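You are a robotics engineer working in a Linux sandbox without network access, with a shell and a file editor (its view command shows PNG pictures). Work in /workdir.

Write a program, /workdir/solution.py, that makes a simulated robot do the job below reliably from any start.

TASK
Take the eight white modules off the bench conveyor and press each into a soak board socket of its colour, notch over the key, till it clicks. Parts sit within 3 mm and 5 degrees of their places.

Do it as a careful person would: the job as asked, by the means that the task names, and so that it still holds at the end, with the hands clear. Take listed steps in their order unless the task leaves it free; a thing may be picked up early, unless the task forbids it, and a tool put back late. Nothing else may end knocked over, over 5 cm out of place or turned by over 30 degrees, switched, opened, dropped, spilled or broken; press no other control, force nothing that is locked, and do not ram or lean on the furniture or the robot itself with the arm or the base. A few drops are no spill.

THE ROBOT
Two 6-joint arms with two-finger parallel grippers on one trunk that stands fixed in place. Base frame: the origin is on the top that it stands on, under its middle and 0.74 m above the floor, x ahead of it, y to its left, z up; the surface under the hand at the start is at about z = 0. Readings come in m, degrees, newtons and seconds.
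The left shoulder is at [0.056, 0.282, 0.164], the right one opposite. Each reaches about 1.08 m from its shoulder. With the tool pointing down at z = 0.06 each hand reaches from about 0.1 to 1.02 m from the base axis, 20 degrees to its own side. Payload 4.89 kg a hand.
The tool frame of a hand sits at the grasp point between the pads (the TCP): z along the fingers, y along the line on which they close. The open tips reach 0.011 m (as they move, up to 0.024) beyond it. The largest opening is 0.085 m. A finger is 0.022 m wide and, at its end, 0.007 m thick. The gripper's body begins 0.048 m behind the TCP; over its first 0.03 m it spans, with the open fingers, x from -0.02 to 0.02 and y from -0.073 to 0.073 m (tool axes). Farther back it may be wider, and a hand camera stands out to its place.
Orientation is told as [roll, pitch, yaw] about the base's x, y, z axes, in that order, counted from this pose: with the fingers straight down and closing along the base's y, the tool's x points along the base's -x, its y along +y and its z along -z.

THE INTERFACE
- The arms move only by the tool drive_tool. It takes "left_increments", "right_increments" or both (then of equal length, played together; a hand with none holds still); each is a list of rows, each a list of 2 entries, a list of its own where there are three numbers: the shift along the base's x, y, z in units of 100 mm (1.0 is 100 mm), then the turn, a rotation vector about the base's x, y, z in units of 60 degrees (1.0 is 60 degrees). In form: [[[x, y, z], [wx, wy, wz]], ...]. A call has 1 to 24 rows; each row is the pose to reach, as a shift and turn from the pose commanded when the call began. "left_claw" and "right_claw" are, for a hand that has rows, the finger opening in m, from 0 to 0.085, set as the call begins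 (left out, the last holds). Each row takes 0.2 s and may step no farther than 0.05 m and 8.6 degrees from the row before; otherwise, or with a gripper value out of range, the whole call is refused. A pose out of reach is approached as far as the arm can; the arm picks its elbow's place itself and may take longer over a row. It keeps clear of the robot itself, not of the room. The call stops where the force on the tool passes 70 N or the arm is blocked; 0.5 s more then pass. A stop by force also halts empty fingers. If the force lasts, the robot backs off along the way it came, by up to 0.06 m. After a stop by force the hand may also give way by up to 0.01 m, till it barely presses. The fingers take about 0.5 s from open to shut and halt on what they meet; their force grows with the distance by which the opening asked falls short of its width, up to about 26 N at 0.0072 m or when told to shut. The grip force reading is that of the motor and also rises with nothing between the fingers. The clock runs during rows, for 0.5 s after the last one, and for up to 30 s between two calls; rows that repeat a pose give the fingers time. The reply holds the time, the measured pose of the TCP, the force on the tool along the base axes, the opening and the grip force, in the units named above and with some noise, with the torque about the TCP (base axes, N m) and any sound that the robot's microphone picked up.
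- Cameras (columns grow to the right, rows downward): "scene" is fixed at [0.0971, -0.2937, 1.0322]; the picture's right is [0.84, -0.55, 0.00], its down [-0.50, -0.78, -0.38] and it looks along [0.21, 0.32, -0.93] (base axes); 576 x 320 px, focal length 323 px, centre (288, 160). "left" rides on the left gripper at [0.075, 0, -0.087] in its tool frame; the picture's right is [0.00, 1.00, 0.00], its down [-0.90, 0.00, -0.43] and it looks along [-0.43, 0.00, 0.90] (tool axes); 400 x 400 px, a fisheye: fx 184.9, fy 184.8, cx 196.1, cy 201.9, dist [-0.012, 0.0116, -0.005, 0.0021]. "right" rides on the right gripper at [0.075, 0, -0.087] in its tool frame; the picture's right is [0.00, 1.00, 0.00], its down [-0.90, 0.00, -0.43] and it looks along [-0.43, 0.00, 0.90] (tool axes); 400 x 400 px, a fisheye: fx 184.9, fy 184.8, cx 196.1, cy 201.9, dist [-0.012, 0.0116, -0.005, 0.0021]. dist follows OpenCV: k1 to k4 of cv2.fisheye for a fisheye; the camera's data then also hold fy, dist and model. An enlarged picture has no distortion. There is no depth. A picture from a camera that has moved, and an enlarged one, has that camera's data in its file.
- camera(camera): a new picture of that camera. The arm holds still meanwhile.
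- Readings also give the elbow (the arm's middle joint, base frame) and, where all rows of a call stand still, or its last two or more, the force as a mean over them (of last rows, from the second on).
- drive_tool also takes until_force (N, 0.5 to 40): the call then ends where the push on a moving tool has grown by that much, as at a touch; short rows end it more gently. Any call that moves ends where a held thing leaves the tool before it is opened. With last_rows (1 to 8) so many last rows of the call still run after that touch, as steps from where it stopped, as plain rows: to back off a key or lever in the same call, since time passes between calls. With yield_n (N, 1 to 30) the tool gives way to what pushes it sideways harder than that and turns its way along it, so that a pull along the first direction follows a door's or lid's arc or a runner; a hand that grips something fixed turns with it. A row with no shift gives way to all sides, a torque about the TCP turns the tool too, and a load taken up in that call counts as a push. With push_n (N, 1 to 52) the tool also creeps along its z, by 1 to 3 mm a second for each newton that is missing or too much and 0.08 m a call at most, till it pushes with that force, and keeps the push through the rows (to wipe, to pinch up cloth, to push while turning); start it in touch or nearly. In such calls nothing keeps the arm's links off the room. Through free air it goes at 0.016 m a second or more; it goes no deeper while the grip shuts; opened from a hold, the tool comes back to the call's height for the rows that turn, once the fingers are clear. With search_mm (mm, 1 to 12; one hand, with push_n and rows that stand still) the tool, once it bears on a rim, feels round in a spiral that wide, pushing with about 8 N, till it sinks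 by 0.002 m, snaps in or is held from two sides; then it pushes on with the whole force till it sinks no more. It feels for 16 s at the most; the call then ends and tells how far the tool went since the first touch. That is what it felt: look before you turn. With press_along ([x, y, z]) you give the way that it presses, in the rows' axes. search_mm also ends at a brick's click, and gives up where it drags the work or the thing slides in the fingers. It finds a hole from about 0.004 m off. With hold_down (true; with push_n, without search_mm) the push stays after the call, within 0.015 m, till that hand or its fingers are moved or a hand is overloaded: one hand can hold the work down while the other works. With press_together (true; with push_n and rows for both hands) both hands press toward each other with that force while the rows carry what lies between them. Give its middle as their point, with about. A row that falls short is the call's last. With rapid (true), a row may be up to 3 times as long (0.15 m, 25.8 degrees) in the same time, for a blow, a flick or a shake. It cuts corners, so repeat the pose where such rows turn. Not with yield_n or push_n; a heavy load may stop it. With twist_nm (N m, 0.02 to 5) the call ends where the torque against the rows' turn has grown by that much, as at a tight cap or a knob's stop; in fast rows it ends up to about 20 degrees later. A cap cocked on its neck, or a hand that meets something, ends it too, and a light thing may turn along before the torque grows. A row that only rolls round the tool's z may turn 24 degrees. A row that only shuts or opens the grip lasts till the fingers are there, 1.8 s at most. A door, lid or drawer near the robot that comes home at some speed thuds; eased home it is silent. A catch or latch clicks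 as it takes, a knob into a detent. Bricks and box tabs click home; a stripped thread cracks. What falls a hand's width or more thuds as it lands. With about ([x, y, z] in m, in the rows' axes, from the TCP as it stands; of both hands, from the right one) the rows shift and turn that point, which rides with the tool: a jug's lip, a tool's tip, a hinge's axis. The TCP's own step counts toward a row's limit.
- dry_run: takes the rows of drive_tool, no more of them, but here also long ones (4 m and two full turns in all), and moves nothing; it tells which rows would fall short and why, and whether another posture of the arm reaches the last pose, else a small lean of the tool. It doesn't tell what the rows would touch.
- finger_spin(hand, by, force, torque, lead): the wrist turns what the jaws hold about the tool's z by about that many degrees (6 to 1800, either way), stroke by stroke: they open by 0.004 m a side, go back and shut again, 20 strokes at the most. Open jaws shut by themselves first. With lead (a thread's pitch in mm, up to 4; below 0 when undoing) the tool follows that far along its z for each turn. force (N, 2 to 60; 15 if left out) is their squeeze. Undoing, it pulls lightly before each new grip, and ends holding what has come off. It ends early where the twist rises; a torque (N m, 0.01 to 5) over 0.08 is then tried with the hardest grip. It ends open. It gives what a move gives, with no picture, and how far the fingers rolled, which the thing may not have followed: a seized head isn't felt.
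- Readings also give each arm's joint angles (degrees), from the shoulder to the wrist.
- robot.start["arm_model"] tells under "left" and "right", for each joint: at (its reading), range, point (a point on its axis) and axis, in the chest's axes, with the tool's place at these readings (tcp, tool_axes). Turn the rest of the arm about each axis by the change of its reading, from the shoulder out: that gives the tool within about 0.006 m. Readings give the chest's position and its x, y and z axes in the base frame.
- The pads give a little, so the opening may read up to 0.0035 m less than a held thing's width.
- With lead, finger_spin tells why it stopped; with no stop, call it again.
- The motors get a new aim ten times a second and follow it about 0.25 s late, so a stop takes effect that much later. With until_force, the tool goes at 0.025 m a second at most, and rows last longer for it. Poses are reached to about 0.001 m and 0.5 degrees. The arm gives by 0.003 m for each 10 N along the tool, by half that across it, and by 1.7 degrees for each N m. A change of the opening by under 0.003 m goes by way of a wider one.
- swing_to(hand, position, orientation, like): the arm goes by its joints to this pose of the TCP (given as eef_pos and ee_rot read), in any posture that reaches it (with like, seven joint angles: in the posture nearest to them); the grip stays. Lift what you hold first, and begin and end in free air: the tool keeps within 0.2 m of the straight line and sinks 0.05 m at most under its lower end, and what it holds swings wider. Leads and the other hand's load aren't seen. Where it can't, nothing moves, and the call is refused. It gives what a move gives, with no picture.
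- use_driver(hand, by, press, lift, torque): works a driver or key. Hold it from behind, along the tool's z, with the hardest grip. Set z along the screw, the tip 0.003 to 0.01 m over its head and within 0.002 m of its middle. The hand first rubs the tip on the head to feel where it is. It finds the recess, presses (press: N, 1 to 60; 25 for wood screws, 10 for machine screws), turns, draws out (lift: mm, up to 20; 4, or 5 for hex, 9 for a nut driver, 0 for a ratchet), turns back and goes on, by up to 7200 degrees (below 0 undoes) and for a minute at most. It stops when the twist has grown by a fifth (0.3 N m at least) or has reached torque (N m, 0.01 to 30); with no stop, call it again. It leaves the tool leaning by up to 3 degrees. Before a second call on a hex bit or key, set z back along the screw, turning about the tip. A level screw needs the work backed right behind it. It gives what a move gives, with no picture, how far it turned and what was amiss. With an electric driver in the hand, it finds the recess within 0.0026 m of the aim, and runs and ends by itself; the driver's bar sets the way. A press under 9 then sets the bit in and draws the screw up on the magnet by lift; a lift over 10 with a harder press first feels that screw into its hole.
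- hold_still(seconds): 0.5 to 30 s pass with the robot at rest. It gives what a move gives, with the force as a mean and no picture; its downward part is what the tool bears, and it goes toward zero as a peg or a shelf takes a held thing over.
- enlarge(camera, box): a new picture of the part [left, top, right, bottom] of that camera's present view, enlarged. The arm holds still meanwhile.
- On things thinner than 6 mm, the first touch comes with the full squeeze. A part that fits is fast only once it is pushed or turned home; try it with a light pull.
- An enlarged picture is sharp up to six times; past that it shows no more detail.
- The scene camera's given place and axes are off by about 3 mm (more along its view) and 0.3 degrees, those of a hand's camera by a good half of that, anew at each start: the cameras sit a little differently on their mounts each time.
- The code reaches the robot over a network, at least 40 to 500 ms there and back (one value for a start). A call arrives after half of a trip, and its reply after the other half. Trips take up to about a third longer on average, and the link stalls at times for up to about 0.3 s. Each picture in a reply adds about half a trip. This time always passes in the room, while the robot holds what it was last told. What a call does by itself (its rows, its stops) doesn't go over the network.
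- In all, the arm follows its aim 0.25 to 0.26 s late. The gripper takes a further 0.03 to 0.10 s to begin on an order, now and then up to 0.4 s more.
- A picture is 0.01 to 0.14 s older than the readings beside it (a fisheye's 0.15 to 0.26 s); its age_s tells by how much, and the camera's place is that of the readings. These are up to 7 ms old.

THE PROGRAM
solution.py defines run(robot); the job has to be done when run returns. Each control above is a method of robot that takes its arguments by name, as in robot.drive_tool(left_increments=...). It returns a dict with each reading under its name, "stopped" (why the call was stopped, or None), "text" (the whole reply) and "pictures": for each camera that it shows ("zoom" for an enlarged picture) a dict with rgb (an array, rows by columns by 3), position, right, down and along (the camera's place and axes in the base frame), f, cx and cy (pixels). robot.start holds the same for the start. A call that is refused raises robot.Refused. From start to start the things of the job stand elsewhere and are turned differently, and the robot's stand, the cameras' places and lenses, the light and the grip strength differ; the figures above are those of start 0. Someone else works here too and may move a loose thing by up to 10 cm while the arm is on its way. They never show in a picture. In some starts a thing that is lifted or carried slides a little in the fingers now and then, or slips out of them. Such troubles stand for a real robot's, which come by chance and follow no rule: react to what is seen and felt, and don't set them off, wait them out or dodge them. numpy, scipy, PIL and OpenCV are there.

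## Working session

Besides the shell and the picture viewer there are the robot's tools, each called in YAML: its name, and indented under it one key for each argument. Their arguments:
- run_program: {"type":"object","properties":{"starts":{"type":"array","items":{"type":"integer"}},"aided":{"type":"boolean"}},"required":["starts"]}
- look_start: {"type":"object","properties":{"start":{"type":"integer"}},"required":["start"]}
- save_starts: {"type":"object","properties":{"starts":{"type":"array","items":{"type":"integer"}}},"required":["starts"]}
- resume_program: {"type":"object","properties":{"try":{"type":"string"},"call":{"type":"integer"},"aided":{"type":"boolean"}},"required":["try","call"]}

Start 0 reads:
t: 0.0
left_eef_pos: [0.6075, 0.2705, 0.2501]
left_ee_rot: [0.0, 0.0, 0.0]
left_force: [-0.8, 0.0, 0.0]
left_torque: [0.01, -0.03, 0.04]
left_gripper_width: 0.0853
left_grip_force: 0.1
left_joint angles: [1.6, 9.5, 0.0, 93.9, 103.4, 90.0, 1.6]
left_elbow: [0.1302, 0.4124, 0.5822]
right_eef_pos: [0.5205, -0.2093, 0.3458]
right_ee_rot: [0.0, 0.0, 0.0]
right_force: [-0.4, -0.2, 0.4]
right_torque: [0.02, 0.02, 0.04]
right_gripper_width: 0.0851
right_grip_force: 0.1
right_joint angles: [9.3, -0.5, 0.0, 90.6, 90.2, 90.0, 9.3]
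right_elbow: [0.0543, -0.4135, 0.5862]
chest position: [0.0, -0.0001, 0.164]
chest axes: [[1.0, 0.0, 0.0], [0.0, 1.0, 0.0], [0.0, 0.0, 1.0]]
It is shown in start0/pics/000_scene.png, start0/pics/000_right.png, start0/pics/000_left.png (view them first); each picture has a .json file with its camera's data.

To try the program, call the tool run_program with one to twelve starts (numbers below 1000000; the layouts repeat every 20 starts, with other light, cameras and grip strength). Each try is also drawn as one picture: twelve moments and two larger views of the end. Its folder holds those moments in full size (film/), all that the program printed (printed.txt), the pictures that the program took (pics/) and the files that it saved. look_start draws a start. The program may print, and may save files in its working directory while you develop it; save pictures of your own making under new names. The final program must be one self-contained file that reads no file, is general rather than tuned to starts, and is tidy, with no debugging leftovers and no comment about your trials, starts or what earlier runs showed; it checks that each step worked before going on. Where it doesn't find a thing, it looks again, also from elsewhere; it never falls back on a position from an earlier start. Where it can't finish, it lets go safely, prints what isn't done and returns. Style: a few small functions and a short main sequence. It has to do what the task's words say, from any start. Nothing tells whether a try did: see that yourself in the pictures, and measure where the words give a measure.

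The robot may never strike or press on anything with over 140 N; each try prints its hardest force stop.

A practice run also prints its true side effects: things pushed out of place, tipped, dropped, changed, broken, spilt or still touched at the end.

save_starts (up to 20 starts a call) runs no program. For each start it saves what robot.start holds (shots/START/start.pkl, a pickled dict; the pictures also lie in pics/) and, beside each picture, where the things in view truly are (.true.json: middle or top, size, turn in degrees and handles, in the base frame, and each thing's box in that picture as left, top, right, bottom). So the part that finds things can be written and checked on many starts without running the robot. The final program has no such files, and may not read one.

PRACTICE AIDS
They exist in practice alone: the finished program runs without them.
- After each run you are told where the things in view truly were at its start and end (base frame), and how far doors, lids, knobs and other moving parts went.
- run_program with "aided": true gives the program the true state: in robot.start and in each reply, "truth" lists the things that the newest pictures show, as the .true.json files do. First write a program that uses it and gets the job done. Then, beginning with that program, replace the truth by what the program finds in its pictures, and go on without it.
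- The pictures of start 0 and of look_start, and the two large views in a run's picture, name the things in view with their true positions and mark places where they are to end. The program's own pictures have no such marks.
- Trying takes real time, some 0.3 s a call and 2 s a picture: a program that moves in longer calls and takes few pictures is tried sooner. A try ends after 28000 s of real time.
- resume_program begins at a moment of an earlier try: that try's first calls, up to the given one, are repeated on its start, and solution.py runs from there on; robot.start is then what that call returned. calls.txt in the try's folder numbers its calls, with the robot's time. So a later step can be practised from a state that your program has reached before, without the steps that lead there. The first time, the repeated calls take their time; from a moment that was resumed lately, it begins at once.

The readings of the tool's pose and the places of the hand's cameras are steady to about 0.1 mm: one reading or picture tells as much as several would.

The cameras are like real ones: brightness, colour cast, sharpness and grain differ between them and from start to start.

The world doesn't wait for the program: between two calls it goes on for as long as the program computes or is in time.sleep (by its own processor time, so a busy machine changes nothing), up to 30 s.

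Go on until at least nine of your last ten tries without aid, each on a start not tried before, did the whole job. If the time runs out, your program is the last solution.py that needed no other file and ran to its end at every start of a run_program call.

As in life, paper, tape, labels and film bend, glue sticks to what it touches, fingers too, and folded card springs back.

```bash
cd /workdir; ls -laR . | head -50; cat start0/pics/*.json; nproc; free -g; python3 -V
```

```text
.:
total 16
drwxr-xr-x  4 agent agent 4096 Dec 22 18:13 .
drwxr-xr-x 22 root  root  4096 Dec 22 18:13 ..
drwxr-xr-x  2 agent agent 4096 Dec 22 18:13 pics
drwxr-xr-x  3 agent agent 4096 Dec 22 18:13 start0

./pics:
total 8
drwxr-xr-x 2 agent agent 4096 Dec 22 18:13 .
drwxr-xr-x 4 agent agent 4096 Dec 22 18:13 ..

./start0:
total 12
drwxr-xr-x 3 agent agent 4096 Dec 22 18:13 .
drwxr-xr-x 4 agent agent 4096 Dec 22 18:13 ..
drwxr-xr-x 2 agent agent 4096 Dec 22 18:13 pics

./start0/pics:
total 704
drwxr-xr-x 2 agent agent   4096 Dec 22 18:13 .
drwxr-xr-x 3 agent agent   4096 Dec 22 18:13 ..
-rw-r--r-- 1 agent agent    268 Jan  1  1970 000_left.json
-rw-r--r-- 1 agent agent 204557 Jan  1  1970 000_left.png
-rw-r--r-- 1 agent agent    268 Jan  1  1970 000_right.json
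-rw-r--r-- 1 agent agent 221238 Jan  1  1970 000_right.png
-rw-r--r-- 1 agent agent    197 Jan  1  1970 000_scene.json
-rw-r--r-- 1 agent agent 266651 Jan  1  1970 000_scene.png
{"position": [0.5323, 0.2714, 0.3374], "right": [-0.0014, 1.0, 0.0004], "down": [0.903, 0.0011, 0.4297], "along": [0.4297, 0.0009, -0.903], "f": 184.9, "cx": 196.1, "cy": 201.9, "fy": 184.8, "dist": [-0.012, 0.0116, -0.005, 0.0021], "model": "fisheye", "age_s": 0.186}{"position": [0.445, -0.2091, 0.4335], "right": [-0.0012, 1.0, 0.0006], "down": [0.903, 0.0008, 0.4296], "along": [0.4296, 0.0011, -0.903], "f": 184.9, "cx": 196.1, "cy": 201.9, "fy": 184.8, "dist": [-0.012, 0.0116, -0.005, 0.0021], "model": "fisheye", "age_s": 0.201}{"position": [0.0971, -0.2937, 1.0322], "right": [0.838, -0.5457, 0.0], "down": [-0.5048, -0.7752, -0.3797], "along": [0.2072, 0.3182, -0.9251], "f": 323.2, "cx": 288.0, "cy": 160.0, "age_s": 0.03}2
               total        used        free      shared  buff/cache   available
Mem:               3           0           3           0           0           3
Swap:              0           0           0
Python 3.13.15
```

View /workdir/start0/pics/000_scene.png

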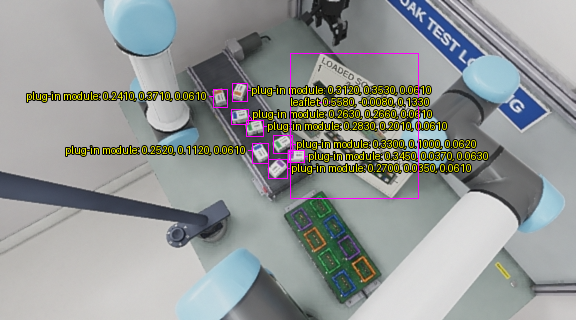

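View /workdir/start0/pics/000_right.png

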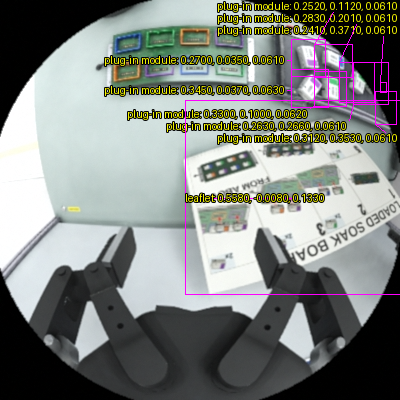

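View /workdir/start0/pics/000_left.png

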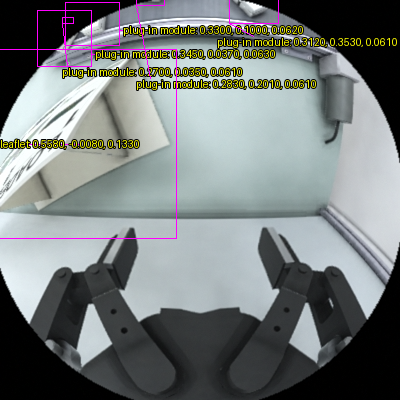

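save_starts:
  starts: [0,1,2,3,4,5,6,7,8,9,10,11,12,13,14,15,16,17,18,19]

```text
shots/0: start.pkl, pics/000_scene.true.json, pics/000_right.true.json, pics/000_left.true.json
shots/1: start.pkl, pics/000_scene.true.json, pics/000_right.true.json, pics/000_left.true.json
shots/2: start.pkl, pics/000_scene.true.json, pics/000_right.true.json, pics/000_left.true.json
shots/3: start.pkl, pics/000_scene.true.json, pics/000_right.true.json, pics/000_left.true.json
shots/4: start.pkl, pics/000_scene.true.json, pics/000_right.true.json, pics/000_left.true.json
shots/5: start.pkl, pics/000_scene.true.json, pics/000_right.true.json, pics/000_left.true.json
shots/6: start.pkl, pics/000_scene.true.json, pics/000_right.true.json, pics/000_left.true.json
shots/7: start.pkl, pics/000_scene.true.json, pics/000_right.true.json, pics/000_left.true.json
shots/8: start.pkl, pics/000_scene.true.json, pics/000_right.true.json, pics/000_left.true.json
shots/9: start.pkl, pics/000_scene.true.json, pics/000_right.true.json, pics/000_left.true.json
shots/10: start.pkl, pics/000_scene.true.json, pics/000_right.true.json, pics/000_left.true.json
shots/11: start.pkl, pics/000_scene.true.json, pics/000_right.true.json, pics/000_left.true.json
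shots/12: start.pkl, pics/000_scene.true.json, pics/000_right.true.json, pics/000_left.true.json
shots/13: start.pkl, pics/000_scene.true.json, pics/000_right.true.json, pics/000_left.true.json
shots/14: start.pkl, pics/000_scene.true.json, pics/000_right.true.json, pics/000_left.true.json
shots/15: start.pkl, pics/000_scene.true.json, pics/000_right.true.json, pics/000_left.true.json
shots/16: start.pkl, pics/000_scene.true.json, pics/000_right.true.json, pics/000_left.true.json
shots/17: start.pkl, pics/000_scene.true.json, pics/000_right.true.json, pics/000_left.true.json
shots/18: start.pkl, pics/000_scene.true.json, pics/000_right.true.json, pics/000_left.true.json
shots/19: start.pkl, pics/000_scene.true.json, pics/000_right.true.json, pics/000_left.true.json
```

```bash
cd /workdir; ls -R shots/0; cat shots/0/pics/000_scene.true.json; python3 -c "
import pickle
s=pickle.load(open('shots/0/start.pkl','rb'))
for k,v in s.items():
    if k=='pictures':
        for c,p in v.items(): print(c,{a:(b if a!='rgb' else b.shape) for a,b in p.items()})
    else: print(k,repr(v))
"; pip list 2>/dev/null
```

```text
shots/0:
pics
start.pkl

shots/0/pics:
000_left.json
000_left.png
000_left.true.json
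000_right.json
000_right.png
000_right.true.json
000_scene.json
000_scene.png
000_scene.true.json
{"time_s": 0.0, "things": [{"name": "plug-in module", "centre": [0.33, 0.1, 0.062], "size": [0.052, 0.034, 0.026], "yaw": 1.0, "tilt": 2, "foot_top_z": [0.048, 0.076], "box": [273, 135, 292, 153]}, {"name": "plug-in module", "centre": [0.263, 0.266, 0.061], "size": [0.052, 0.034, 0.026], "yaw": -20.0, "tilt": 0, "foot_top_z": [0.048, 0.074], "box": [231, 109, 248, 124]}, {"name": "plug-in module", "centre": [0.27, 0.035, 0.061], "size": [0.052, 0.034, 0.026], "yaw": -166.0, "tilt": 0, "foot_top_z": [0.048, 0.074], "box": [268, 159, 287, 178]}, {"name": "plug-in module", "centre": [0.312, 0.353, 0.061], "size": [0.052, 0.034, 0.026], "yaw": 38.0, "tilt": 0, "foot_top_z": [0.048, 0.074], "box": [232, 83, 247, 101]}, {"name": "plug-in module", "centre": [0.345, 0.037, 0.063], "size": [0.052, 0.034, 0.026], "yaw": -33.0, "tilt": 3, "foot_top_z": [0.048, 0.077], "box": [288, 150, 304, 162]}, {"name": "plug-in module", "centre": [0.241, 0.371, 0.061], "size": [0.052, 0.034, 0.026], "yaw": -104.0, "tilt": 0, "foot_top_z": [0.048, 0.074], "box": [213, 89, 227, 107]}, {"name": "plug-in module", "centre": [0.283, 0.201, 0.061], "size": [0.052, 0.034, 0.026], "yaw": -15.0, "tilt": 0, "foot_top_z": [0.048, 0.074], "box": [246, 120, 263, 136]}, {"name": "plug-in module", "centre": [0.252, 0.112, 0.061], "size": [0.052, 0.034, 0.026], "yaw": -93.0, "tilt": 0, "foot_top_z": [0.048, 0.074], "box": [252, 143, 268, 163]}, {"name": "leaflet", "centre": [0.558, -0.008, 0.133], "size": [0.42, 0.193, 0.265], "yaw": -70.0, "tilt": 0, "foot_top_z": [0.0, 0.265], "box": [290, 53, 418, 198]}]}stopped None
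text 't: 0.0\nleft_eef_pos: [0.6075, 0.2705, 0.2501]\nleft_ee_rot: [0.0, 0.0, 0.0]\nleft_force: [-0.8, 0.0, 0.0]\nleft_torque: [0.01, -0.03, 0.04]\nleft_gripper_width: 0.0853\nleft_grip_force: 0.1\nleft_joint angles: [1.6, 9.5, 0.0, 93.9, 103.4, 90.0, 1.6]\nleft_elbow: [0.1302, 0.4124, 0.5822]\nright_eef_pos: [0.5205, -0.2093, 0.3458]\nright_ee_rot: [0.0, 0.0, 0.0]\nright_force: [-0.4, -0.2, 0.4]\nright_torque: [0.02, 0.02, 0.04]\nright_gripper_width: 0.0851\nright_grip_force: 0.1\nright_joint angles: [9.3, -0.5, 0.0, 90.6, 90.2, 90.0, 9.3]\nright_elbow: [0.0543, -0.4135, 0.5862]\nchest position: [0.0, -0.0001, 0.164]\nchest axes: [[1.0, 0.0, 0.0], [0.0, 1.0, 0.0], [0.0, 0.0, 1.0]]'
t 0.0
left_eef_pos [0.6075, 0.2705, 0.2501]
left_ee_rot [0.0, 0.0, 0.0]
left_force [-0.8, 0.0, 0.0]
left_torque [0.01, -0.03, 0.04]
left_gripper_width 0.0853
left_grip_force 0.1
left_joint angles [1.6, 9.5, 0.0, 93.9, 103.4, 90.0, 1.6]
left_elbow [0.1302, 0.4124, 0.5822]
right_eef_pos [0.5205, -0.2093, 0.3458]
right_ee_rot [0.0, 0.0, 0.0]
right_force [-0.4, -0.2, 0.4]
right_torque [0.02, 0.02, 0.04]
right_gripper_width 0.0851
right_grip_force 0.1
right_joint angles [9.3, -0.5, 0.0, 90.6, 90.2, 90.0, 9.3]
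right_elbow [0.0543, -0.4135, 0.5862]
chest position [0.0, -0.0001, 0.164]
chest axes [[1.0, 0.0, 0.0], [0.0, 1.0, 0.0], [0.0, 0.0, 1.0]]
scene {'position': array([ 0.0971, -0.2937,  1.0322]), 'right': array([ 0.838 , -0.5457,  0.    ]), 'down': array([-0.5048, -0.7752, -0.3797]), 'along': array([ 0.2072,  0.3182, -0.9251]), 'f': 323.2, 'cx': 288.0, 'cy': 160.0, 'age_s': 0.03, 'rgb': (320, 576, 3)}
right {'position': array([ 0.445 , -0.2091,  0.4335]), 'right': array([-1.2e-03,  1.0e+00,  6.0e-04]), 'down': array([9.030e-01, 8.000e-04, 4.296e-01]), 'along': array([ 0.4296,  0.0011, -0.903 ]), 'f': 184.9, 'cx': 196.1, 'cy': 201.9, 'fy': 184.8, 'dist': array([-0.012 ,  0.0116, -0.005 ,  0.0021]), 'model': 'fisheye', 'age_s': 0.201, 'rgb': (400, 400, 3)}
left {'position': array([0.5323, 0.2714, 0.3374]), 'right': array([-1.4e-03,  1.0e+00,  4.0e-04]), 'down': array([0.903 , 0.0011, 0.4297]), 'along': array([ 4.297e-01,  9.000e-04, -9.030e-01]), 'f': 184.9, 'cx': 196.1, 'cy': 201.9, 'fy': 184.8, 'dist': array([-0.012 ,  0.0116, -0.005 ,  0.0021]), 'model': 'fisheye', 'age_s': 0.186, 'rgb': (400, 400, 3)}
arm_model {'left': {'at': [1.61, 9.5, 0.0, 93.91, 103.43, 89.98, 1.62], 'range': [[-170.0, 170.0], [-95.0, 112.0], [0.0, 0.0], [2.0, 164.0], [-66.0, 273.0], [-170.0, 170.0], [-175.0, 175.0]], 'point': [[0.06, 0.42, 0.0], [0.0561, 0.2821, 0.0], [0.0561, 0.2821, 0.0], [0.1299, 0.411, 0.4192], [0.5111, 0.4003, 0.3282], [0.5075, 0.2734, 0.3282], [0.6075, 0.2705, 0.2283]], 'axis': [[0.0, 0.0, -1.0], [0.0281, 0.9996, 0.0], [0.0, 0.0, 0.0], [0.0281, 0.9996, 0.0], [-0.0281, -0.9996, 0.0], [0.9996, -0.0281, 0.0003], [-0.0003, 0.0003, 1.0]], 'slides': [False, False, False, False, False, False, False], 'tcp': [0.6076, 0.2705, 0.0862], 'tool_axes': [[-1.0, -0.0002, -0.0003], [-0.0002, 1.0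, -0.0003], [0.0003, -0.0003, -1.0]]}, 'right': {'at': [9.26, -0.47, 0.0, 90.63, 90.16, 90.0, 9.26], 'range': [[-170.0, 170.0], [-95.0, 112.0], [0.0, 0.0], [2.0, 164.0], [-66.0, 273.0], [-170.0, 170.0], [-175.0, 175.0]], 'point': [[0.06, -0.42, 0.0], [0.0378, -0.2838, 0.0], [0.0378, -0.2838, 0.0], [0.0555, -0.4136, 0.425], [0.4423, -0.3506, 0.4239], [0.4219, -0.2252, 0.4239], [0.5206, -0.2091, 0.3239]], 'axis': [[0.0, 0.0, 1.0], [-0.1609, 0.987, 0.0], [0.0, 0.0, 0.0], [-0.1609, 0.987, 0.0], [0.1609, -0.987, 0.0], [-0.987, -0.1609, 0.0], [0.0, 0.0001, -1.0]], 'slides': [False, False, False, False, False, False, False], 'tcp': [0.5206, -0.2091, 0.1819], 'tool_axes': [[-1.0, 0.0, 0.0], [0.0, 1.0, 0.0001], [0.0, 0.0001, -1.0]]}}
```

```bash
cd /workdir; mkdir -p v; python3 -c "
from PIL import Image
for b in range(0,20,6):
    im=Image.new('RGB',(576*3,320*2))
    for i in range(6):
        if b+i<20: im.paste(Image.open(f'shots/{b+i}/pics/000_scene.png'),((i%3)*576,(i//3)*320))
    im.save(f'v/scenes{b}.png')
"
```

```text
(no output)
```

View /workdir/v/scenes0.png

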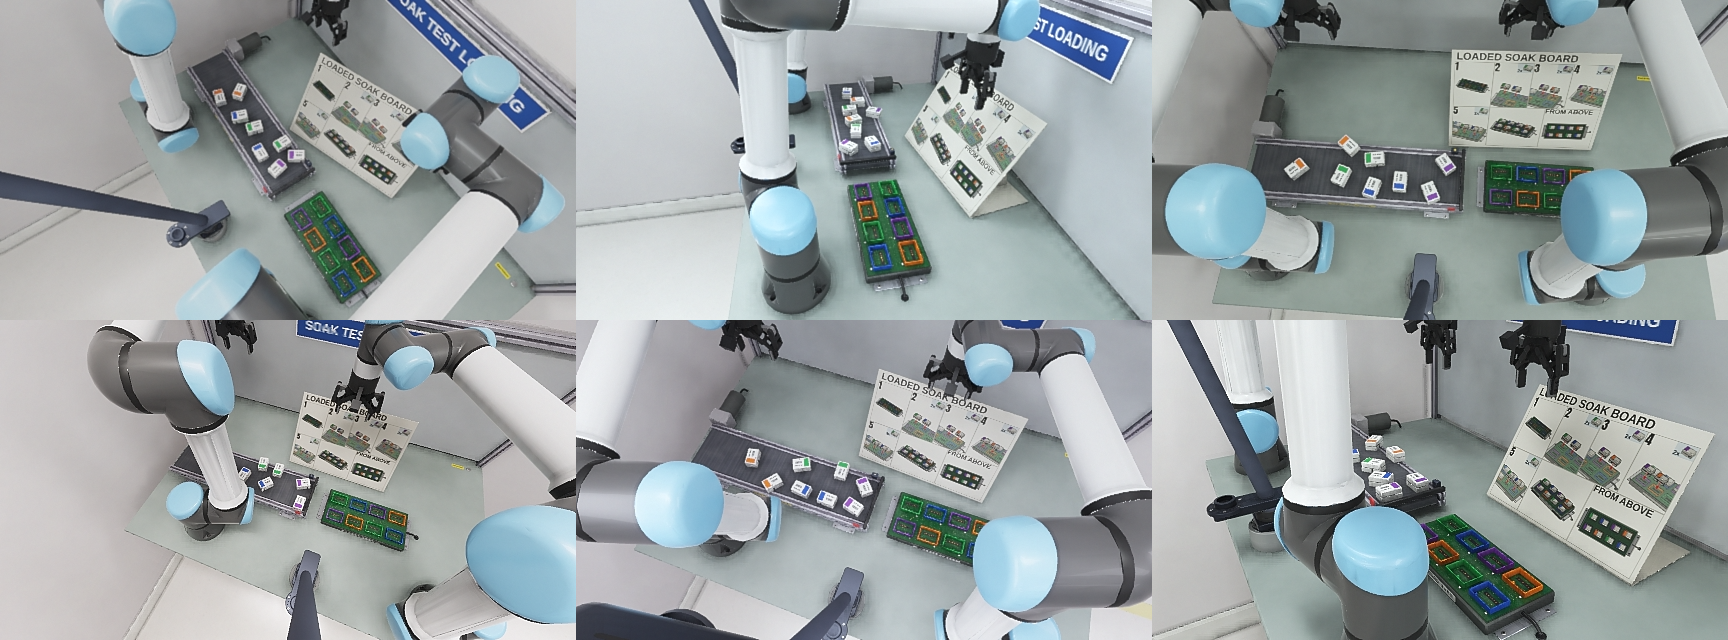

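View /workdir/v/scenes6.png

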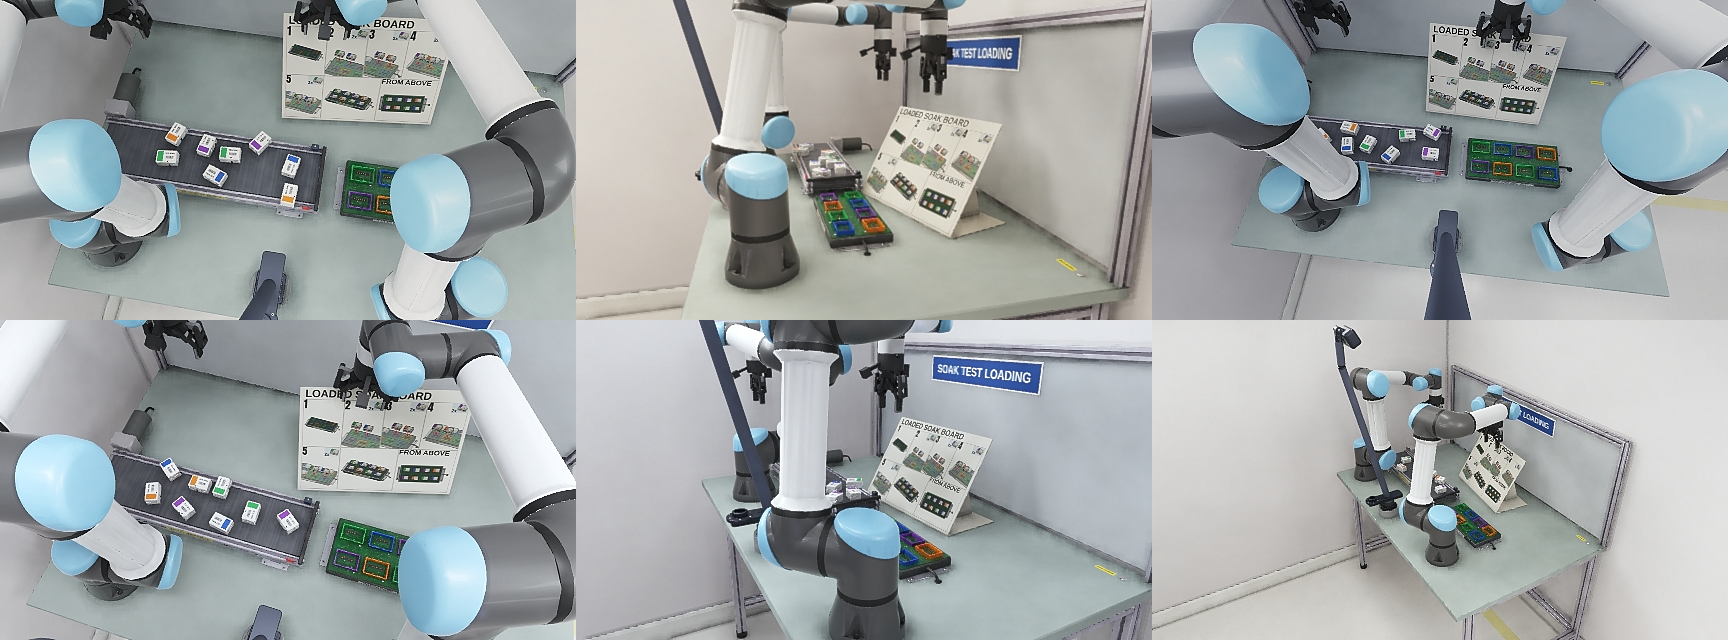

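View /workdir/v/scenes12.png

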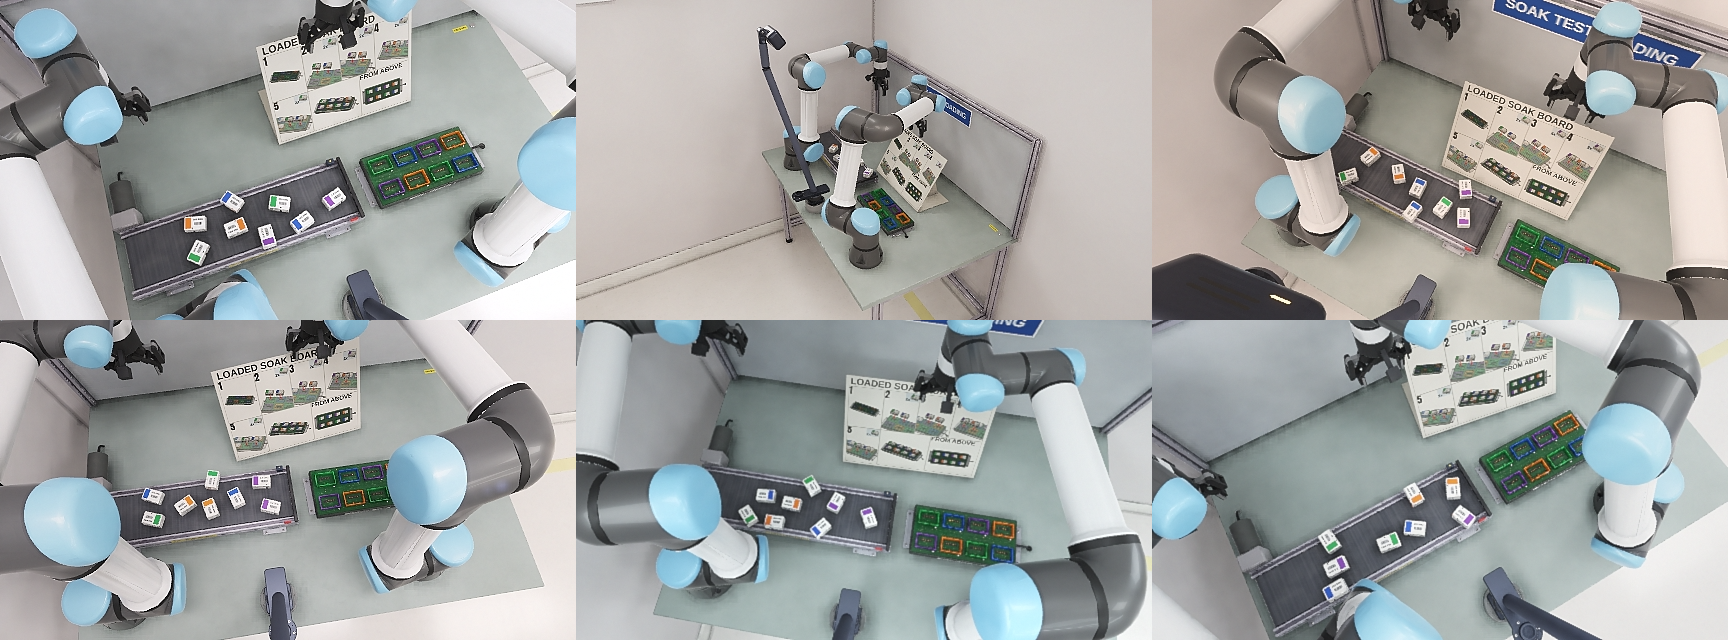

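```bash
cd /workdir; python3 -c "
import pickle,json
import numpy as np
for i in range(20):
    s=pickle.load(open(f'shots/{i}/start.pkl','rb'))
    th={}
    for c in ('scene','left','right'):
        for t in json.load(open(f'shots/{i}/pics/000_{c}.true.json'))['things']:
            th[(t['name'],tuple(t['centre']))]=t
    print(i,s['left_eef_pos'],s['left_ee_rot'],s['right_eef_pos'],s['right_ee_rot'],s['chest position'],s['pictures']['scene']['position'])
    for t in sorted(th.values(),key=lambda t:(t['name'],t['centre'][1])): print('    ',t['name'][:8],t['centre'],t['size'],t['yaw'],t['tilt'])
"; python3 -c "import cv2,scipy,numpy;print(cv2.__version__,scipy.__version__,numpy.__version__)"
```

```text
0 [0.6075, 0.2705, 0.2501] [0.0, 0.0, 0.0] [0.5205, -0.2093, 0.3458] [0.0, 0.0, 0.0] [0.0, -0.0001, 0.164] [ 0.0971 -0.2937  1.0322]
     leaflet [0.558, -0.008, 0.133] [0.42, 0.193, 0.265] -70.0 0
     plug-in  [0.27, 0.035, 0.061] [0.052, 0.034, 0.026] -166.0 0
     plug-in  [0.345, 0.037, 0.063] [0.052, 0.034, 0.026] -33.0 3
     plug-in  [0.33, 0.1, 0.062] [0.052, 0.034, 0.026] 1.0 2
     plug-in  [0.252, 0.112, 0.061] [0.052, 0.034, 0.026] -93.0 0
     plug-in  [0.283, 0.201, 0.061] [0.052, 0.034, 0.026] -15.0 0
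     plug-in  [0.263, 0.266, 0.061] [0.052, 0.034, 0.026] -20.0 0
     plug-in  [0.312, 0.353, 0.061] [0.052, 0.034, 0.026] 38.0 0
     plug-in  [0.241, 0.371, 0.061] [0.052, 0.034, 0.026] -104.0 0
1 [0.6451, 0.3043, 0.3049] [0.0, 0.0, 0.0] [0.5417, -0.1463, 0.2735] [0.0, 0.0, 0.0] [0.0001, -0.0, 0.164] [ 0.1361 -0.8594  0.6582]
     leaflet [0.581, -0.089, 0.133] [0.42, 0.193, 0.265] -81.0 0
     plug-in  [0.235, -0.012, 0.062] [0.052, 0.034, 0.026] -48.0 2
     plug-in  [0.314, -0.003, 0.061] [0.052, 0.034, 0.026] 103.0 0
     plug-in  [0.274, 0.082, 0.061] [0.052, 0.034, 0.026] -101.0 0
     plug-in  [0.275, 0.151, 0.061] [0.052, 0.034, 0.026] 17.0 0
     plug-in  [0.36, 0.194, 0.063] [0.052, 0.034, 0.026] 149.0 0
     plug-in  [0.273, 0.23, 0.061] [0.052, 0.034, 0.026] 2.0 0
     plug-in  [0.313, 0.29, 0.061] [0.052, 0.034, 0.026] 0.0 0
     plug-in  [0.283, 0.374, 0.061] [0.052, 0.034, 0.026] 77.0 0
2 [0.5412, 0.2999, 0.3131] [0.0, 0.0, 0.0] [0.5715, -0.2054, 0.3238] [0.0, 0.0, 0.0] [-0.0, -0.0001, 0.1639] [-0.04   -0.0391  1.0759]
     leaflet [0.507, -0.242, 0.133] [0.42, 0.193, 0.265] -88.0 0
     plug-in  [0.323, -0.032, 0.062] [0.052, 0.034, 0.026] 39.0 2
     plug-in  [0.239, 0.004, 0.062] [0.052, 0.034, 0.026] 26.0 2
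     plug-in  [0.265, 0.088, 0.061] [0.052, 0.034, 0.026] 0.0 0
     plug-in  [0.241, 0.162, 0.062] [0.052, 0.034, 0.026] -13.0 2
     plug-in  [0.325, 0.166, 0.061] [0.052, 0.034, 0.026] -81.0 0
     plug-in  [0.36, 0.243, 0.063] [0.052, 0.034, 0.026] -127.0 0
     plug-in  [0.271, 0.251, 0.061] [0.052, 0.034, 0.026] 161.0 0
     plug-in  [0.282, 0.376, 0.061] [0.052, 0.034, 0.026] 136.0 0
3 [0.6249, 0.49, 0.3538] [0.0, 0.0, 0.0] [0.4743, 0.0193, 0.3254] [0.0, 0.0, 0.0] [-0.0001, -0.0003, 0.164] [-0.0983  0.0233  0.8468]
     leaflet [0.53, 0.005, 0.133] [0.42, 0.193, 0.265] -91.0 0
     plug-in  [0.235, 0.101, 0.062] [0.052, 0.034, 0.026] 0.0 3
     plug-in  [0.32, 0.115, 0.061] [0.052, 0.034, 0.026] -62.0 0
     plug-in  [0.343, 0.229, 0.063] [0.052, 0.034, 0.026] 3.0 3
     plug-in  [0.268, 0.253, 0.061] [0.052, 0.034, 0.026] -41.0 0
     plug-in  [0.349, 0.298, 0.063] [0.052, 0.034, 0.026] 12.0 4
     plug-in  [0.275, 0.352, 0.061] [0.052, 0.034, 0.026] 173.0 0
     plug-in  [0.28, 0.436, 0.061] [0.052, 0.034, 0.026] 108.0 0
     plug-in  [0.213, 0.44, 0.063] [0.052, 0.034, 0.026] 87.0 0
4 [0.4658, 0.4041, 0.3536] [0.0, 0.0, 0.0] [0.5543, -0.0856, 0.299] [0.1, 0.0, 0.0] [0.0, -0.0, 0.164] [-0.0622 -0.0709  1.0344]
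     leaflet [0.523, -0.09, 0.133] [0.42, 0.193, 0.265] -94.0 0
     plug-in  [0.319, 0.063, 0.061] [0.052, 0.034, 0.026] -139.0 0
     plug-in  [0.249, 0.072, 0.061] [0.052, 0.034, 0.026] -106.0 0
     plug-in  [0.345, 0.145, 0.063] [0.052, 0.034, 0.026] -176.0 3
     plug-in  [0.244, 0.153, 0.061] [0.052, 0.034, 0.026] -92.0 0
     plug-in  [0.247, 0.237, 0.061] [0.052, 0.034, 0.026] 84.0 0
     plug-in  [0.324, 0.27, 0.061] [0.052, 0.034, 0.026] 118.0 0
     plug-in  [0.237, 0.328, 0.062] [0.052, 0.034, 0.026] -36.0 2
     plug-in  [0.294, 0.423, 0.061] [0.052, 0.034, 0.026] 12.0 0
5 [0.5249, 0.1982, 0.2852] [0.0, 0.0, 0.0] [0.5299, -0.1842, 0.2984] [0.0, 0.0, 0.0] [-0.0001, 0.0001, 0.164] [-0.1248 -0.8535  0.5259]
     leaflet [0.6, -0.287, 0.133] [0.42, 0.193, 0.265] -89.0 0
     plug-in  [0.25, -0.037, 0.061] [0.052, 0.034, 0.026] 178.0 0
     plug-in  [0.33, -0.027, 0.061] [0.052, 0.034, 0.026] 89.0 0
     plug-in  [0.263, 0.032, 0.061] [0.052, 0.034, 0.026] 132.0 0
     plug-in  [0.28, 0.117, 0.061] [0.052, 0.034, 0.026] -53.0 0
     plug-in  [0.362, 0.153, 0.063] [0.052, 0.034, 0.026] 88.0 0
     plug-in  [0.25, 0.208, 0.061] [0.052, 0.034, 0.026] 165.0 0
     plug-in  [0.348, 0.262, 0.063] [0.052, 0.034, 0.026] 43.0 3
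     plug-in  [0.274, 0.344, 0.061] [0.052, 0.034, 0.026] -19.0 0
6 [0.512, 0.4337, 0.2495] [0.0, 0.0, 0.0] [0.5598, -0.0387, 0.2857] [0.0, -0.1, 0.0] [0.0, -0.0001, 0.1639] [-0.069  -0.0544  1.0955]
     leaflet [0.582, -0.146, 0.133] [0.42, 0.193, 0.265] -84.0 0
     plug-in  [0.225, -0.009, 0.063] [0.052, 0.034, 0.026] -3.0 3
     plug-in  [0.303, -0.001, 0.061] [0.052, 0.034, 0.026] 170.0 0
     plug-in  [0.354, 0.089, 0.063] [0.052, 0.034, 0.026] -33.0 0
     plug-in  [0.309, 0.16, 0.061] [0.052, 0.034, 0.026] -85.0 0
     plug-in  [0.246, 0.186, 0.061] [0.052, 0.034, 0.026] 70.0 0
     plug-in  [0.323, 0.227, 0.061] [0.052, 0.034, 0.026] -11.0 0
     plug-in  [0.343, 0.313, 0.063] [0.052, 0.034, 0.026] -18.0 3
     plug-in  [0.273, 0.319, 0.061] [0.052, 0.034, 0.026] -83.0 0
7 [0.5707, 0.4934, 0.3308] [0.0, 0.0, 0.0] [0.556, -0.0755, 0.3284] [0.0, 0.0, 0.0] [0.0001, 0.0, 0.1641] [ 0.0706 -1.2654  0.4358]
     leaflet [0.523, -0.141, 0.133] [0.42, 0.193, 0.265] -73.0 0
     plug-in  [0.251, 0.067, 0.061] [0.052, 0.034, 0.026] 127.0 0
     plug-in  [0.32, 0.109, 0.061] [0.052, 0.034, 0.026] -95.0 0
     plug-in  [0.243, 0.165, 0.061] [0.052, 0.034, 0.026] -96.0 0
     plug-in  [0.311, 0.176, 0.061] [0.052, 0.034, 0.026] 179.0 0
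     plug-in  [0.293, 0.229, 0.061] [0.052, 0.034, 0.026] -175.0 0
     plug-in  [0.314, 0.323, 0.061] [0.052, 0.034, 0.026] -61.0 0
     plug-in  [0.217, 0.387, 0.063] [0.052, 0.034, 0.026] -29.0 0
     plug-in  [0.248, 0.464, 0.061] [0.052, 0.034, 0.026] -159.0 0
8 [0.5498, 0.4156, 0.2616] [0.0, 0.0, 0.0] [0.552, -0.0998, 0.2614] [0.0, 0.0, 0.0] [-0.0001, -0.0, 0.164] [-0.1007  0.0067  0.8411]
     leaflet [0.554, -0.091, 0.133] [0.42, 0.193, 0.265] -92.0 0
     plug-in  [0.263, 0.078, 0.061] [0.052, 0.034, 0.026] -91.0 0
     plug-in  [0.344, 0.081, 0.063] [0.052, 0.034, 0.026] 65.0 3
     plug-in  [0.324, 0.163, 0.061] [0.052, 0.034, 0.026] -78.0 0
     plug-in  [0.244, 0.206, 0.062] [0.052, 0.034, 0.026] -32.0 2
     plug-in  [0.276, 0.287, 0.061] [0.052, 0.034, 0.026] -17.0 0
     plug-in  [0.263, 0.353, 0.061] [0.052, 0.034, 0.026] 12.0 0
     plug-in  [0.33, 0.363, 0.061] [0.052, 0.034, 0.026] 82.0 0
     plug-in  [0.286, 0.447, 0.061] [0.052, 0.034, 0.026] 51.0 0
9 [0.5475, 0.3712, 0.3135] [0.0, 0.0, 0.0] [0.5554, -0.0787, 0.2723] [0.0, 0.0, 0.0] [0.0001, -0.0001, 0.1641] [-0.0663 -0.0932  1.0583]
     leaflet [0.56, -0.141, 0.133] [0.42, 0.193, 0.265] -75.0 0
     plug-in  [0.295, 0.03, 0.061] [0.052, 0.034, 0.026] -129.0 0
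     plug-in  [0.291, 0.126, 0.061] [0.052, 0.034, 0.026] -180.0 0
     plug-in  [0.242, 0.19, 0.061] [0.052, 0.034, 0.026] 80.0 0
     plug-in  [0.337, 0.224, 0.062] [0.052, 0.034, 0.026] -1.0 3
     plug-in  [0.33, 0.284, 0.061] [0.052, 0.034, 0.026] -90.0 0
     plug-in  [0.253, 0.299, 0.061] [0.052, 0.034, 0.026] -120.0 0
     plug-in  [0.348, 0.379, 0.063] [0.052, 0.034, 0.026] -128.0 3
     plug-in  [0.269, 0.395, 0.061] [0.052, 0.034, 0.026] 21.0 0
10 [0.1593, 0.6518, 0.3031] [0.0, 0.0, 0.0] [0.3855, 0.0464, 0.3448] [0.0, 0.0, 0.0] [0.0, -0.0001, 0.164] [-0.2848 -1.0555  0.5443]
     leaflet [0.533, 0.05, 0.133] [0.42, 0.193, 0.265] -85.0 0
     plug-in  [0.234, 0.115, 0.062] [0.052, 0.034, 0.026] -142.0 2
     plug-in  [0.304, 0.125, 0.061] [0.052, 0.034, 0.026] -98.0 0
     plug-in  [0.275, 0.211, 0.061] [0.052, 0.034, 0.026] -138.0 0
     plug-in  [0.352, 0.212, 0.063] [0.052, 0.034, 0.026] 148.0 4
     plug-in  [0.25, 0.29, 0.061] [0.052, 0.034, 0.026] -19.0 0
     plug-in  [0.278, 0.365, 0.061] [0.052, 0.034, 0.026] 16.0 0
     plug-in  [0.237, 0.474, 0.061] [0.052, 0.034, 0.026] -95.0 0
     plug-in  [0.329, 0.485, 0.062] [0.052, 0.034, 0.026] 20.0 2
11 [0.5357, 0.4397, 0.251] [0.0, 0.0, 0.0] [0.5528, -0.0943, 0.294] [0.1, -0.1, 0.0] [-0.0, -0.0001, 0.164] [-0.73   -1.7063  1.265 ]
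     leaflet [0.582, -0.083, 0.133] [0.42, 0.193, 0.265] -97.0 0
     plug-in  [0.294, -0.019, 0.061] [0.052, 0.034, 0.026] 177.0 0
     plug-in  [0.231, 0.051, 0.062] [0.052, 0.034, 0.026] 5.0 3
     plug-in  [0.341, 0.061, 0.062] [0.052, 0.034, 0.026] -65.0 3
     plug-in  [0.333, 0.14, 0.062] [0.052, 0.034, 0.026] 28.0 2
     plug-in  [0.253, 0.164, 0.061] [0.052, 0.034, 0.026] 85.0 0
     plug-in  [0.304, 0.243, 0.061] [0.052, 0.034, 0.026] 114.0 0
     plug-in  [0.224, 0.295, 0.063] [0.052, 0.034, 0.026] 103.0 4
     plug-in  [0.292, 0.37, 0.061] [0.052, 0.034, 0.026] 172.0 0
12 [0.487, 0.3816, 0.3402] [0.0, 0.0, 0.0] [0.5518, -0.1023, 0.3181] [0.0, 0.0, 0.0] [-0.0001, -0.0001, 0.1642] [0.0028 0.1875 1.0898]
     leaflet [0.582, -0.16, 0.133] [0.42, 0.193, 0.265] -90.0 0
     plug-in  [0.267, -0.026, 0.061] [0.052, 0.034, 0.026] -74.0 0
     plug-in  [0.236, 0.072, 0.062] [0.052, 0.034, 0.026] -73.0 3
     plug-in  [0.302, 0.11, 0.061] [0.052, 0.034, 0.026] -117.0 0
     plug-in  [0.231, 0.167, 0.062] [0.052, 0.034, 0.026] -2.0 3
     plug-in  [0.348, 0.223, 0.063] [0.052, 0.034, 0.026] -142.0 3
     plug-in  [0.279, 0.235, 0.061] [0.052, 0.034, 0.026] 94.0 0
     plug-in  [0.323, 0.328, 0.061] [0.052, 0.034, 0.026] -105.0 0
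     plug-in  [0.251, 0.339, 0.061] [0.052, 0.034, 0.026] -42.0 0
13 [0.6093, 0.4165, 0.3388] [0.0, 0.0, 0.0] [0.5599, -0.0357, 0.3034] [0.0, 0.0, 0.0] [0.0001, -0.0001, 0.164] [-0.5991 -1.637   1.4036]
     leaflet [0.525, -0.072, 0.133] [0.42, 0.193, 0.265] -91.0 0
     plug-in  [0.334, 0.061, 0.062] [0.052, 0.034, 0.026] 38.0 2
     plug-in  [0.253, 0.085, 0.061] [0.052, 0.034, 0.026] -101.0 0
     plug-in  [0.337, 0.173, 0.062] [0.052, 0.034, 0.026] -8.0 3
     plug-in  [0.25, 0.18, 0.061] [0.052, 0.034, 0.026] -105.0 0
     plug-in  [0.257, 0.266, 0.061] [0.052, 0.034, 0.026] 106.0 0
     plug-in  [0.33, 0.282, 0.062] [0.052, 0.034, 0.026] -47.0 2
     plug-in  [0.278, 0.378, 0.061] [0.052, 0.034, 0.026] -144.0 0
     plug-in  [0.355, 0.387, 0.063] [0.052, 0.034, 0.026] 64.0 0
14 [0.6391, 0.281, 0.3251] [0.0, 0.0, 0.0] [0.5426, -0.1422, 0.3417] [0.0, 0.0, 0.0] [0.0001, -0.0002, 0.1638] [-0.0658 -0.1079  1.1047]
     leaflet [0.519, -0.066, 0.133] [0.42, 0.193, 0.265] -88.0 0
     plug-in  [0.274, -0.005, 0.061] [0.052, 0.034, 0.026] 27.0 0
     plug-in  [0.355, 0.029, 0.063] [0.052, 0.034, 0.026] 31.0 0
     plug-in  [0.274, 0.062, 0.061] [0.052, 0.034, 0.026] 171.0 0
     plug-in  [0.222, 0.133, 0.063] [0.052, 0.034, 0.026] 172.0 4
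     plug-in  [0.295, 0.155, 0.061] [0.052, 0.034, 0.026] -177.0 0
     plug-in  [0.308, 0.23, 0.061] [0.052, 0.034, 0.026] 38.0 0
     plug-in  [0.318, 0.338, 0.061] [0.052, 0.034, 0.026] 164.0 0
     plug-in  [0.23, 0.358, 0.062] [0.052, 0.034, 0.026] -40.0 3
15 [0.6017, 0.2714, 0.2758] [0.0, 0.0, 0.0] [0.5877, -0.1836, 0.2809] [0.0, 0.0, 0.0] [-0.0001, 0.0, 0.164] [-0.044  -0.0153  1.0493]
     leaflet [0.556, -0.122, 0.133] [0.42, 0.193, 0.265] -82.0 0
     plug-in  [0.251, -0.014, 0.061] [0.052, 0.034, 0.026] -112.0 0
     plug-in  [0.331, 0.003, 0.061] [0.052, 0.034, 0.026] -96.0 0
     plug-in  [0.293, 0.082, 0.061] [0.052, 0.034, 0.026] -161.0 0
     plug-in  [0.358, 0.145, 0.063] [0.052, 0.034, 0.026] 165.0 0
     plug-in  [0.272, 0.158, 0.061] [0.052, 0.034, 0.026] -165.0 0
     plug-in  [0.293, 0.228, 0.061] [0.052, 0.034, 0.026] 120.0 0
     plug-in  [0.334, 0.32, 0.062] [0.052, 0.034, 0.026] -114.0 3
     plug-in  [0.264, 0.321, 0.061] [0.052, 0.034, 0.026] 70.0 0
16 [0.5952, 0.4223, 0.3348] [0.0, 0.0, 0.0] [0.5407, -0.15, 0.3323] [0.0, 0.0, 0.0] [0.0, 0.0001, 0.164] [ 0.0078 -0.0455  1.1789]
     leaflet [0.571, -0.105, 0.133] [0.42, 0.193, 0.265] -88.0 0
     plug-in  [0.284, -0.012, 0.061] [0.052, 0.034, 0.026] -152.0 0
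     plug-in  [0.313, 0.09, 0.061] [0.052, 0.034, 0.026] -19.0 0
     plug-in  [0.23, 0.119, 0.062] [0.052, 0.034, 0.026] -38.0 3
     plug-in  [0.353, 0.172, 0.063] [0.052, 0.034, 0.026] -139.0 0
     plug-in  [0.288, 0.218, 0.061] [0.052, 0.034, 0.026] 88.0 0
     plug-in  [0.226, 0.255, 0.062] [0.052, 0.034, 0.026] -88.0 5
     plug-in  [0.3, 0.299, 0.061] [0.052, 0.034, 0.026] 96.0 0
     plug-in  [0.232, 0.335, 0.062] [0.052, 0.034, 0.026] 45.0 3
17 [0.4649, 0.4719, 0.3027] [0.0, 0.0, 0.0] [0.5608, 0.0141, 0.3018] [0.0, -0.1, 0.0] [-0.0001, 0.0001, 0.164] [0.0291 0.1684 1.1328]
     leaflet [0.558, -0.265, 0.133] [0.42, 0.193, 0.265] -99.0 0
     plug-in  [0.308, -0.031, 0.061] [0.052, 0.034, 0.026] 156.0 0
     plug-in  [0.228, -0.017, 0.063] [0.052, 0.034, 0.026] 21.0 3
     plug-in  [0.343, 0.066, 0.063] [0.052, 0.034, 0.026] 1.0 3
     plug-in  [0.264, 0.106, 0.061] [0.052, 0.034, 0.026] -125.0 0
     plug-in  [0.264, 0.18, 0.061] [0.052, 0.034, 0.026] 84.0 0
     plug-in  [0.339, 0.308, 0.062] [0.052, 0.034, 0.026] 7.0 3
     plug-in  [0.274, 0.32, 0.061] [0.052, 0.034, 0.026] 88.0 0
     plug-in  [0.223, 0.345, 0.063] [0.052, 0.034, 0.026] -88.0 5
18 [0.5464, 0.3531, 0.2872] [0.0, 0.0, 0.0] [0.5604, -0.0304, 0.3419] [0.0, 0.0, 0.0] [-0.0, 0.0001, 0.164] [-0.542  -0.9697  1.2486]
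     leaflet [0.505, -0.168, 0.133] [0.42, 0.193, 0.265] -90.0 0
     plug-in  [0.315, 0.076, 0.061] [0.052, 0.034, 0.026] 78.0 0
     plug-in  [0.235, 0.108, 0.062] [0.052, 0.034, 0.026] 125.0 3
     plug-in  [0.311, 0.172, 0.061] [0.052, 0.034, 0.026] -85.0 0
     plug-in  [0.247, 0.209, 0.061] [0.052, 0.034, 0.026] -174.0 0
     plug-in  [0.329, 0.266, 0.061] [0.052, 0.034, 0.026] -78.0 0
     plug-in  [0.232, 0.273, 0.062] [0.052, 0.034, 0.026] 180.0 3
     plug-in  [0.297, 0.355, 0.061] [0.052, 0.034, 0.026] 111.0 0
     plug-in  [0.229, 0.395, 0.062] [0.052, 0.034, 0.026] 116.0 3
19 [0.5953, 0.3845, 0.2832] [0.0, 0.0, 0.0] [0.544, -0.1377, 0.2538] [0.0, 0.0, 0.0] [0.0001, -0.0001, 0.1641] [-0.8834 -1.4061  1.5272]
     leaflet [0.523, -0.285, 0.133] [0.42, 0.193, 0.265] -92.0 0
     plug-in  [0.318, -0.024, 0.061] [0.052, 0.034, 0.026] -41.0 0
     plug-in  [0.252, 0.004, 0.061] [0.052, 0.034, 0.026] -87.0 0
     plug-in  [0.329, 0.091, 0.061] [0.052, 0.034, 0.026] 96.0 0
     plug-in  [0.249, 0.116, 0.061] [0.052, 0.034, 0.026] 123.0 0
     plug-in  [0.343, 0.166, 0.063] [0.052, 0.034, 0.026] -113.0 3
     plug-in  [0.298, 0.254, 0.061] [0.052, 0.034, 0.026] 41.0 0
     plug-in  [0.232, 0.314, 0.062] [0.052, 0.034, 0.026] -90.0 4
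     plug-in  [0.302, 0.372, 0.061] [0.052, 0.034, 0.026] -149.0 0
4.12.0 1.16.1 2.3.5
```

```bash
cd /workdir; cat > solution.py <<'EOF'
import numpy as np, pickle
from scipy.spatial.transform import Rotation as Rot
R0=np.diag([-1.,1,-1])
def pose(r,h): return np.array(r[h+'_eef_pos']), Rot.from_euler('xyz',r[h+'_ee_rot'],degrees=True)
class B:
    def __init__(s,robot): s.r=robot; s.last=robot.start; s.n=0
    def go(s,h,p,rpy=(0,0,0),**kw):
        p0,r0=pose(s.last,h); d=np.array(p)-p0; w=(Rot.from_euler('xyz',rpy,degrees=True)*r0.inv()).as_rotvec(degrees=True)
        n=int(max(np.linalg.norm(d)/.04,np.linalg.norm(w)/8,1))+1
        rows=[[list(d*10*k/n),list(w/60*k/n)] for k in range(1,n+1)]
        s.last=s.r.drive_tool(**{h+'_increments':rows},**kw); print(s.last['text']); print(list(s.last['pictures']))
    def save(s,r,name):
        pickle.dump(r,open(f'{s.n:02d}_{name}.pkl','wb')); s.n+=1
def run(robot):
    b=B(robot)
    r=robot.enlarge(camera='scene',box=[290,50,420,200]); b.save(r,'leaf'); print(r['text'], r['pictures']['zoom'].keys())
    for h in('left','right'):
        p=pose(b.last,h)[0]; b.go(h,[p[0],p[1],.36])
    b.go('left',[.38,.25,.36]); b.go('right',[.38,-.2,.36])
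    b.go('left',[.38,.25,.22]); b.go('right',[.38,-.2,.22])
    for h in('left','right'):
        r=robot.camera(camera=h); b.save(r,h); print(r['text'])
        r=robot.enlarge(camera=h,box=[80,20,320,260]); b.save(r,h+'z'); print({k:v for k,v in r['pictures']['zoom'].items() if k!='rgb'}, r['pictures']['zoom']['rgb'].shape)
    b.go('left',[.33,.2,.13]); b.go('right',[.33,-.2,.09])
    for h in('left','right'):
        r=robot.camera(camera=h); b.save(r,h)
        r=robot.enlarge(camera=h,box=[110,60,290,240]); b.save(r,h+'z')
        r=robot.enlarge(camera=h,box=[150,100,250,200]); b.save(r,h+'z')
    b.go('right',[.33,-.2,.3])
    b.go('right',[.33,-.1,.3],[0,-25,20])
    r=robot.camera(camera='right'); b.save(r,'right')
    r=robot.enlarge(camera='right',box=[100,50,330,260]); b.save(r,'z')
    r=robot.camera(camera='scene'); b.save(r,'scene')
EOF
```

```text
(no output)
```

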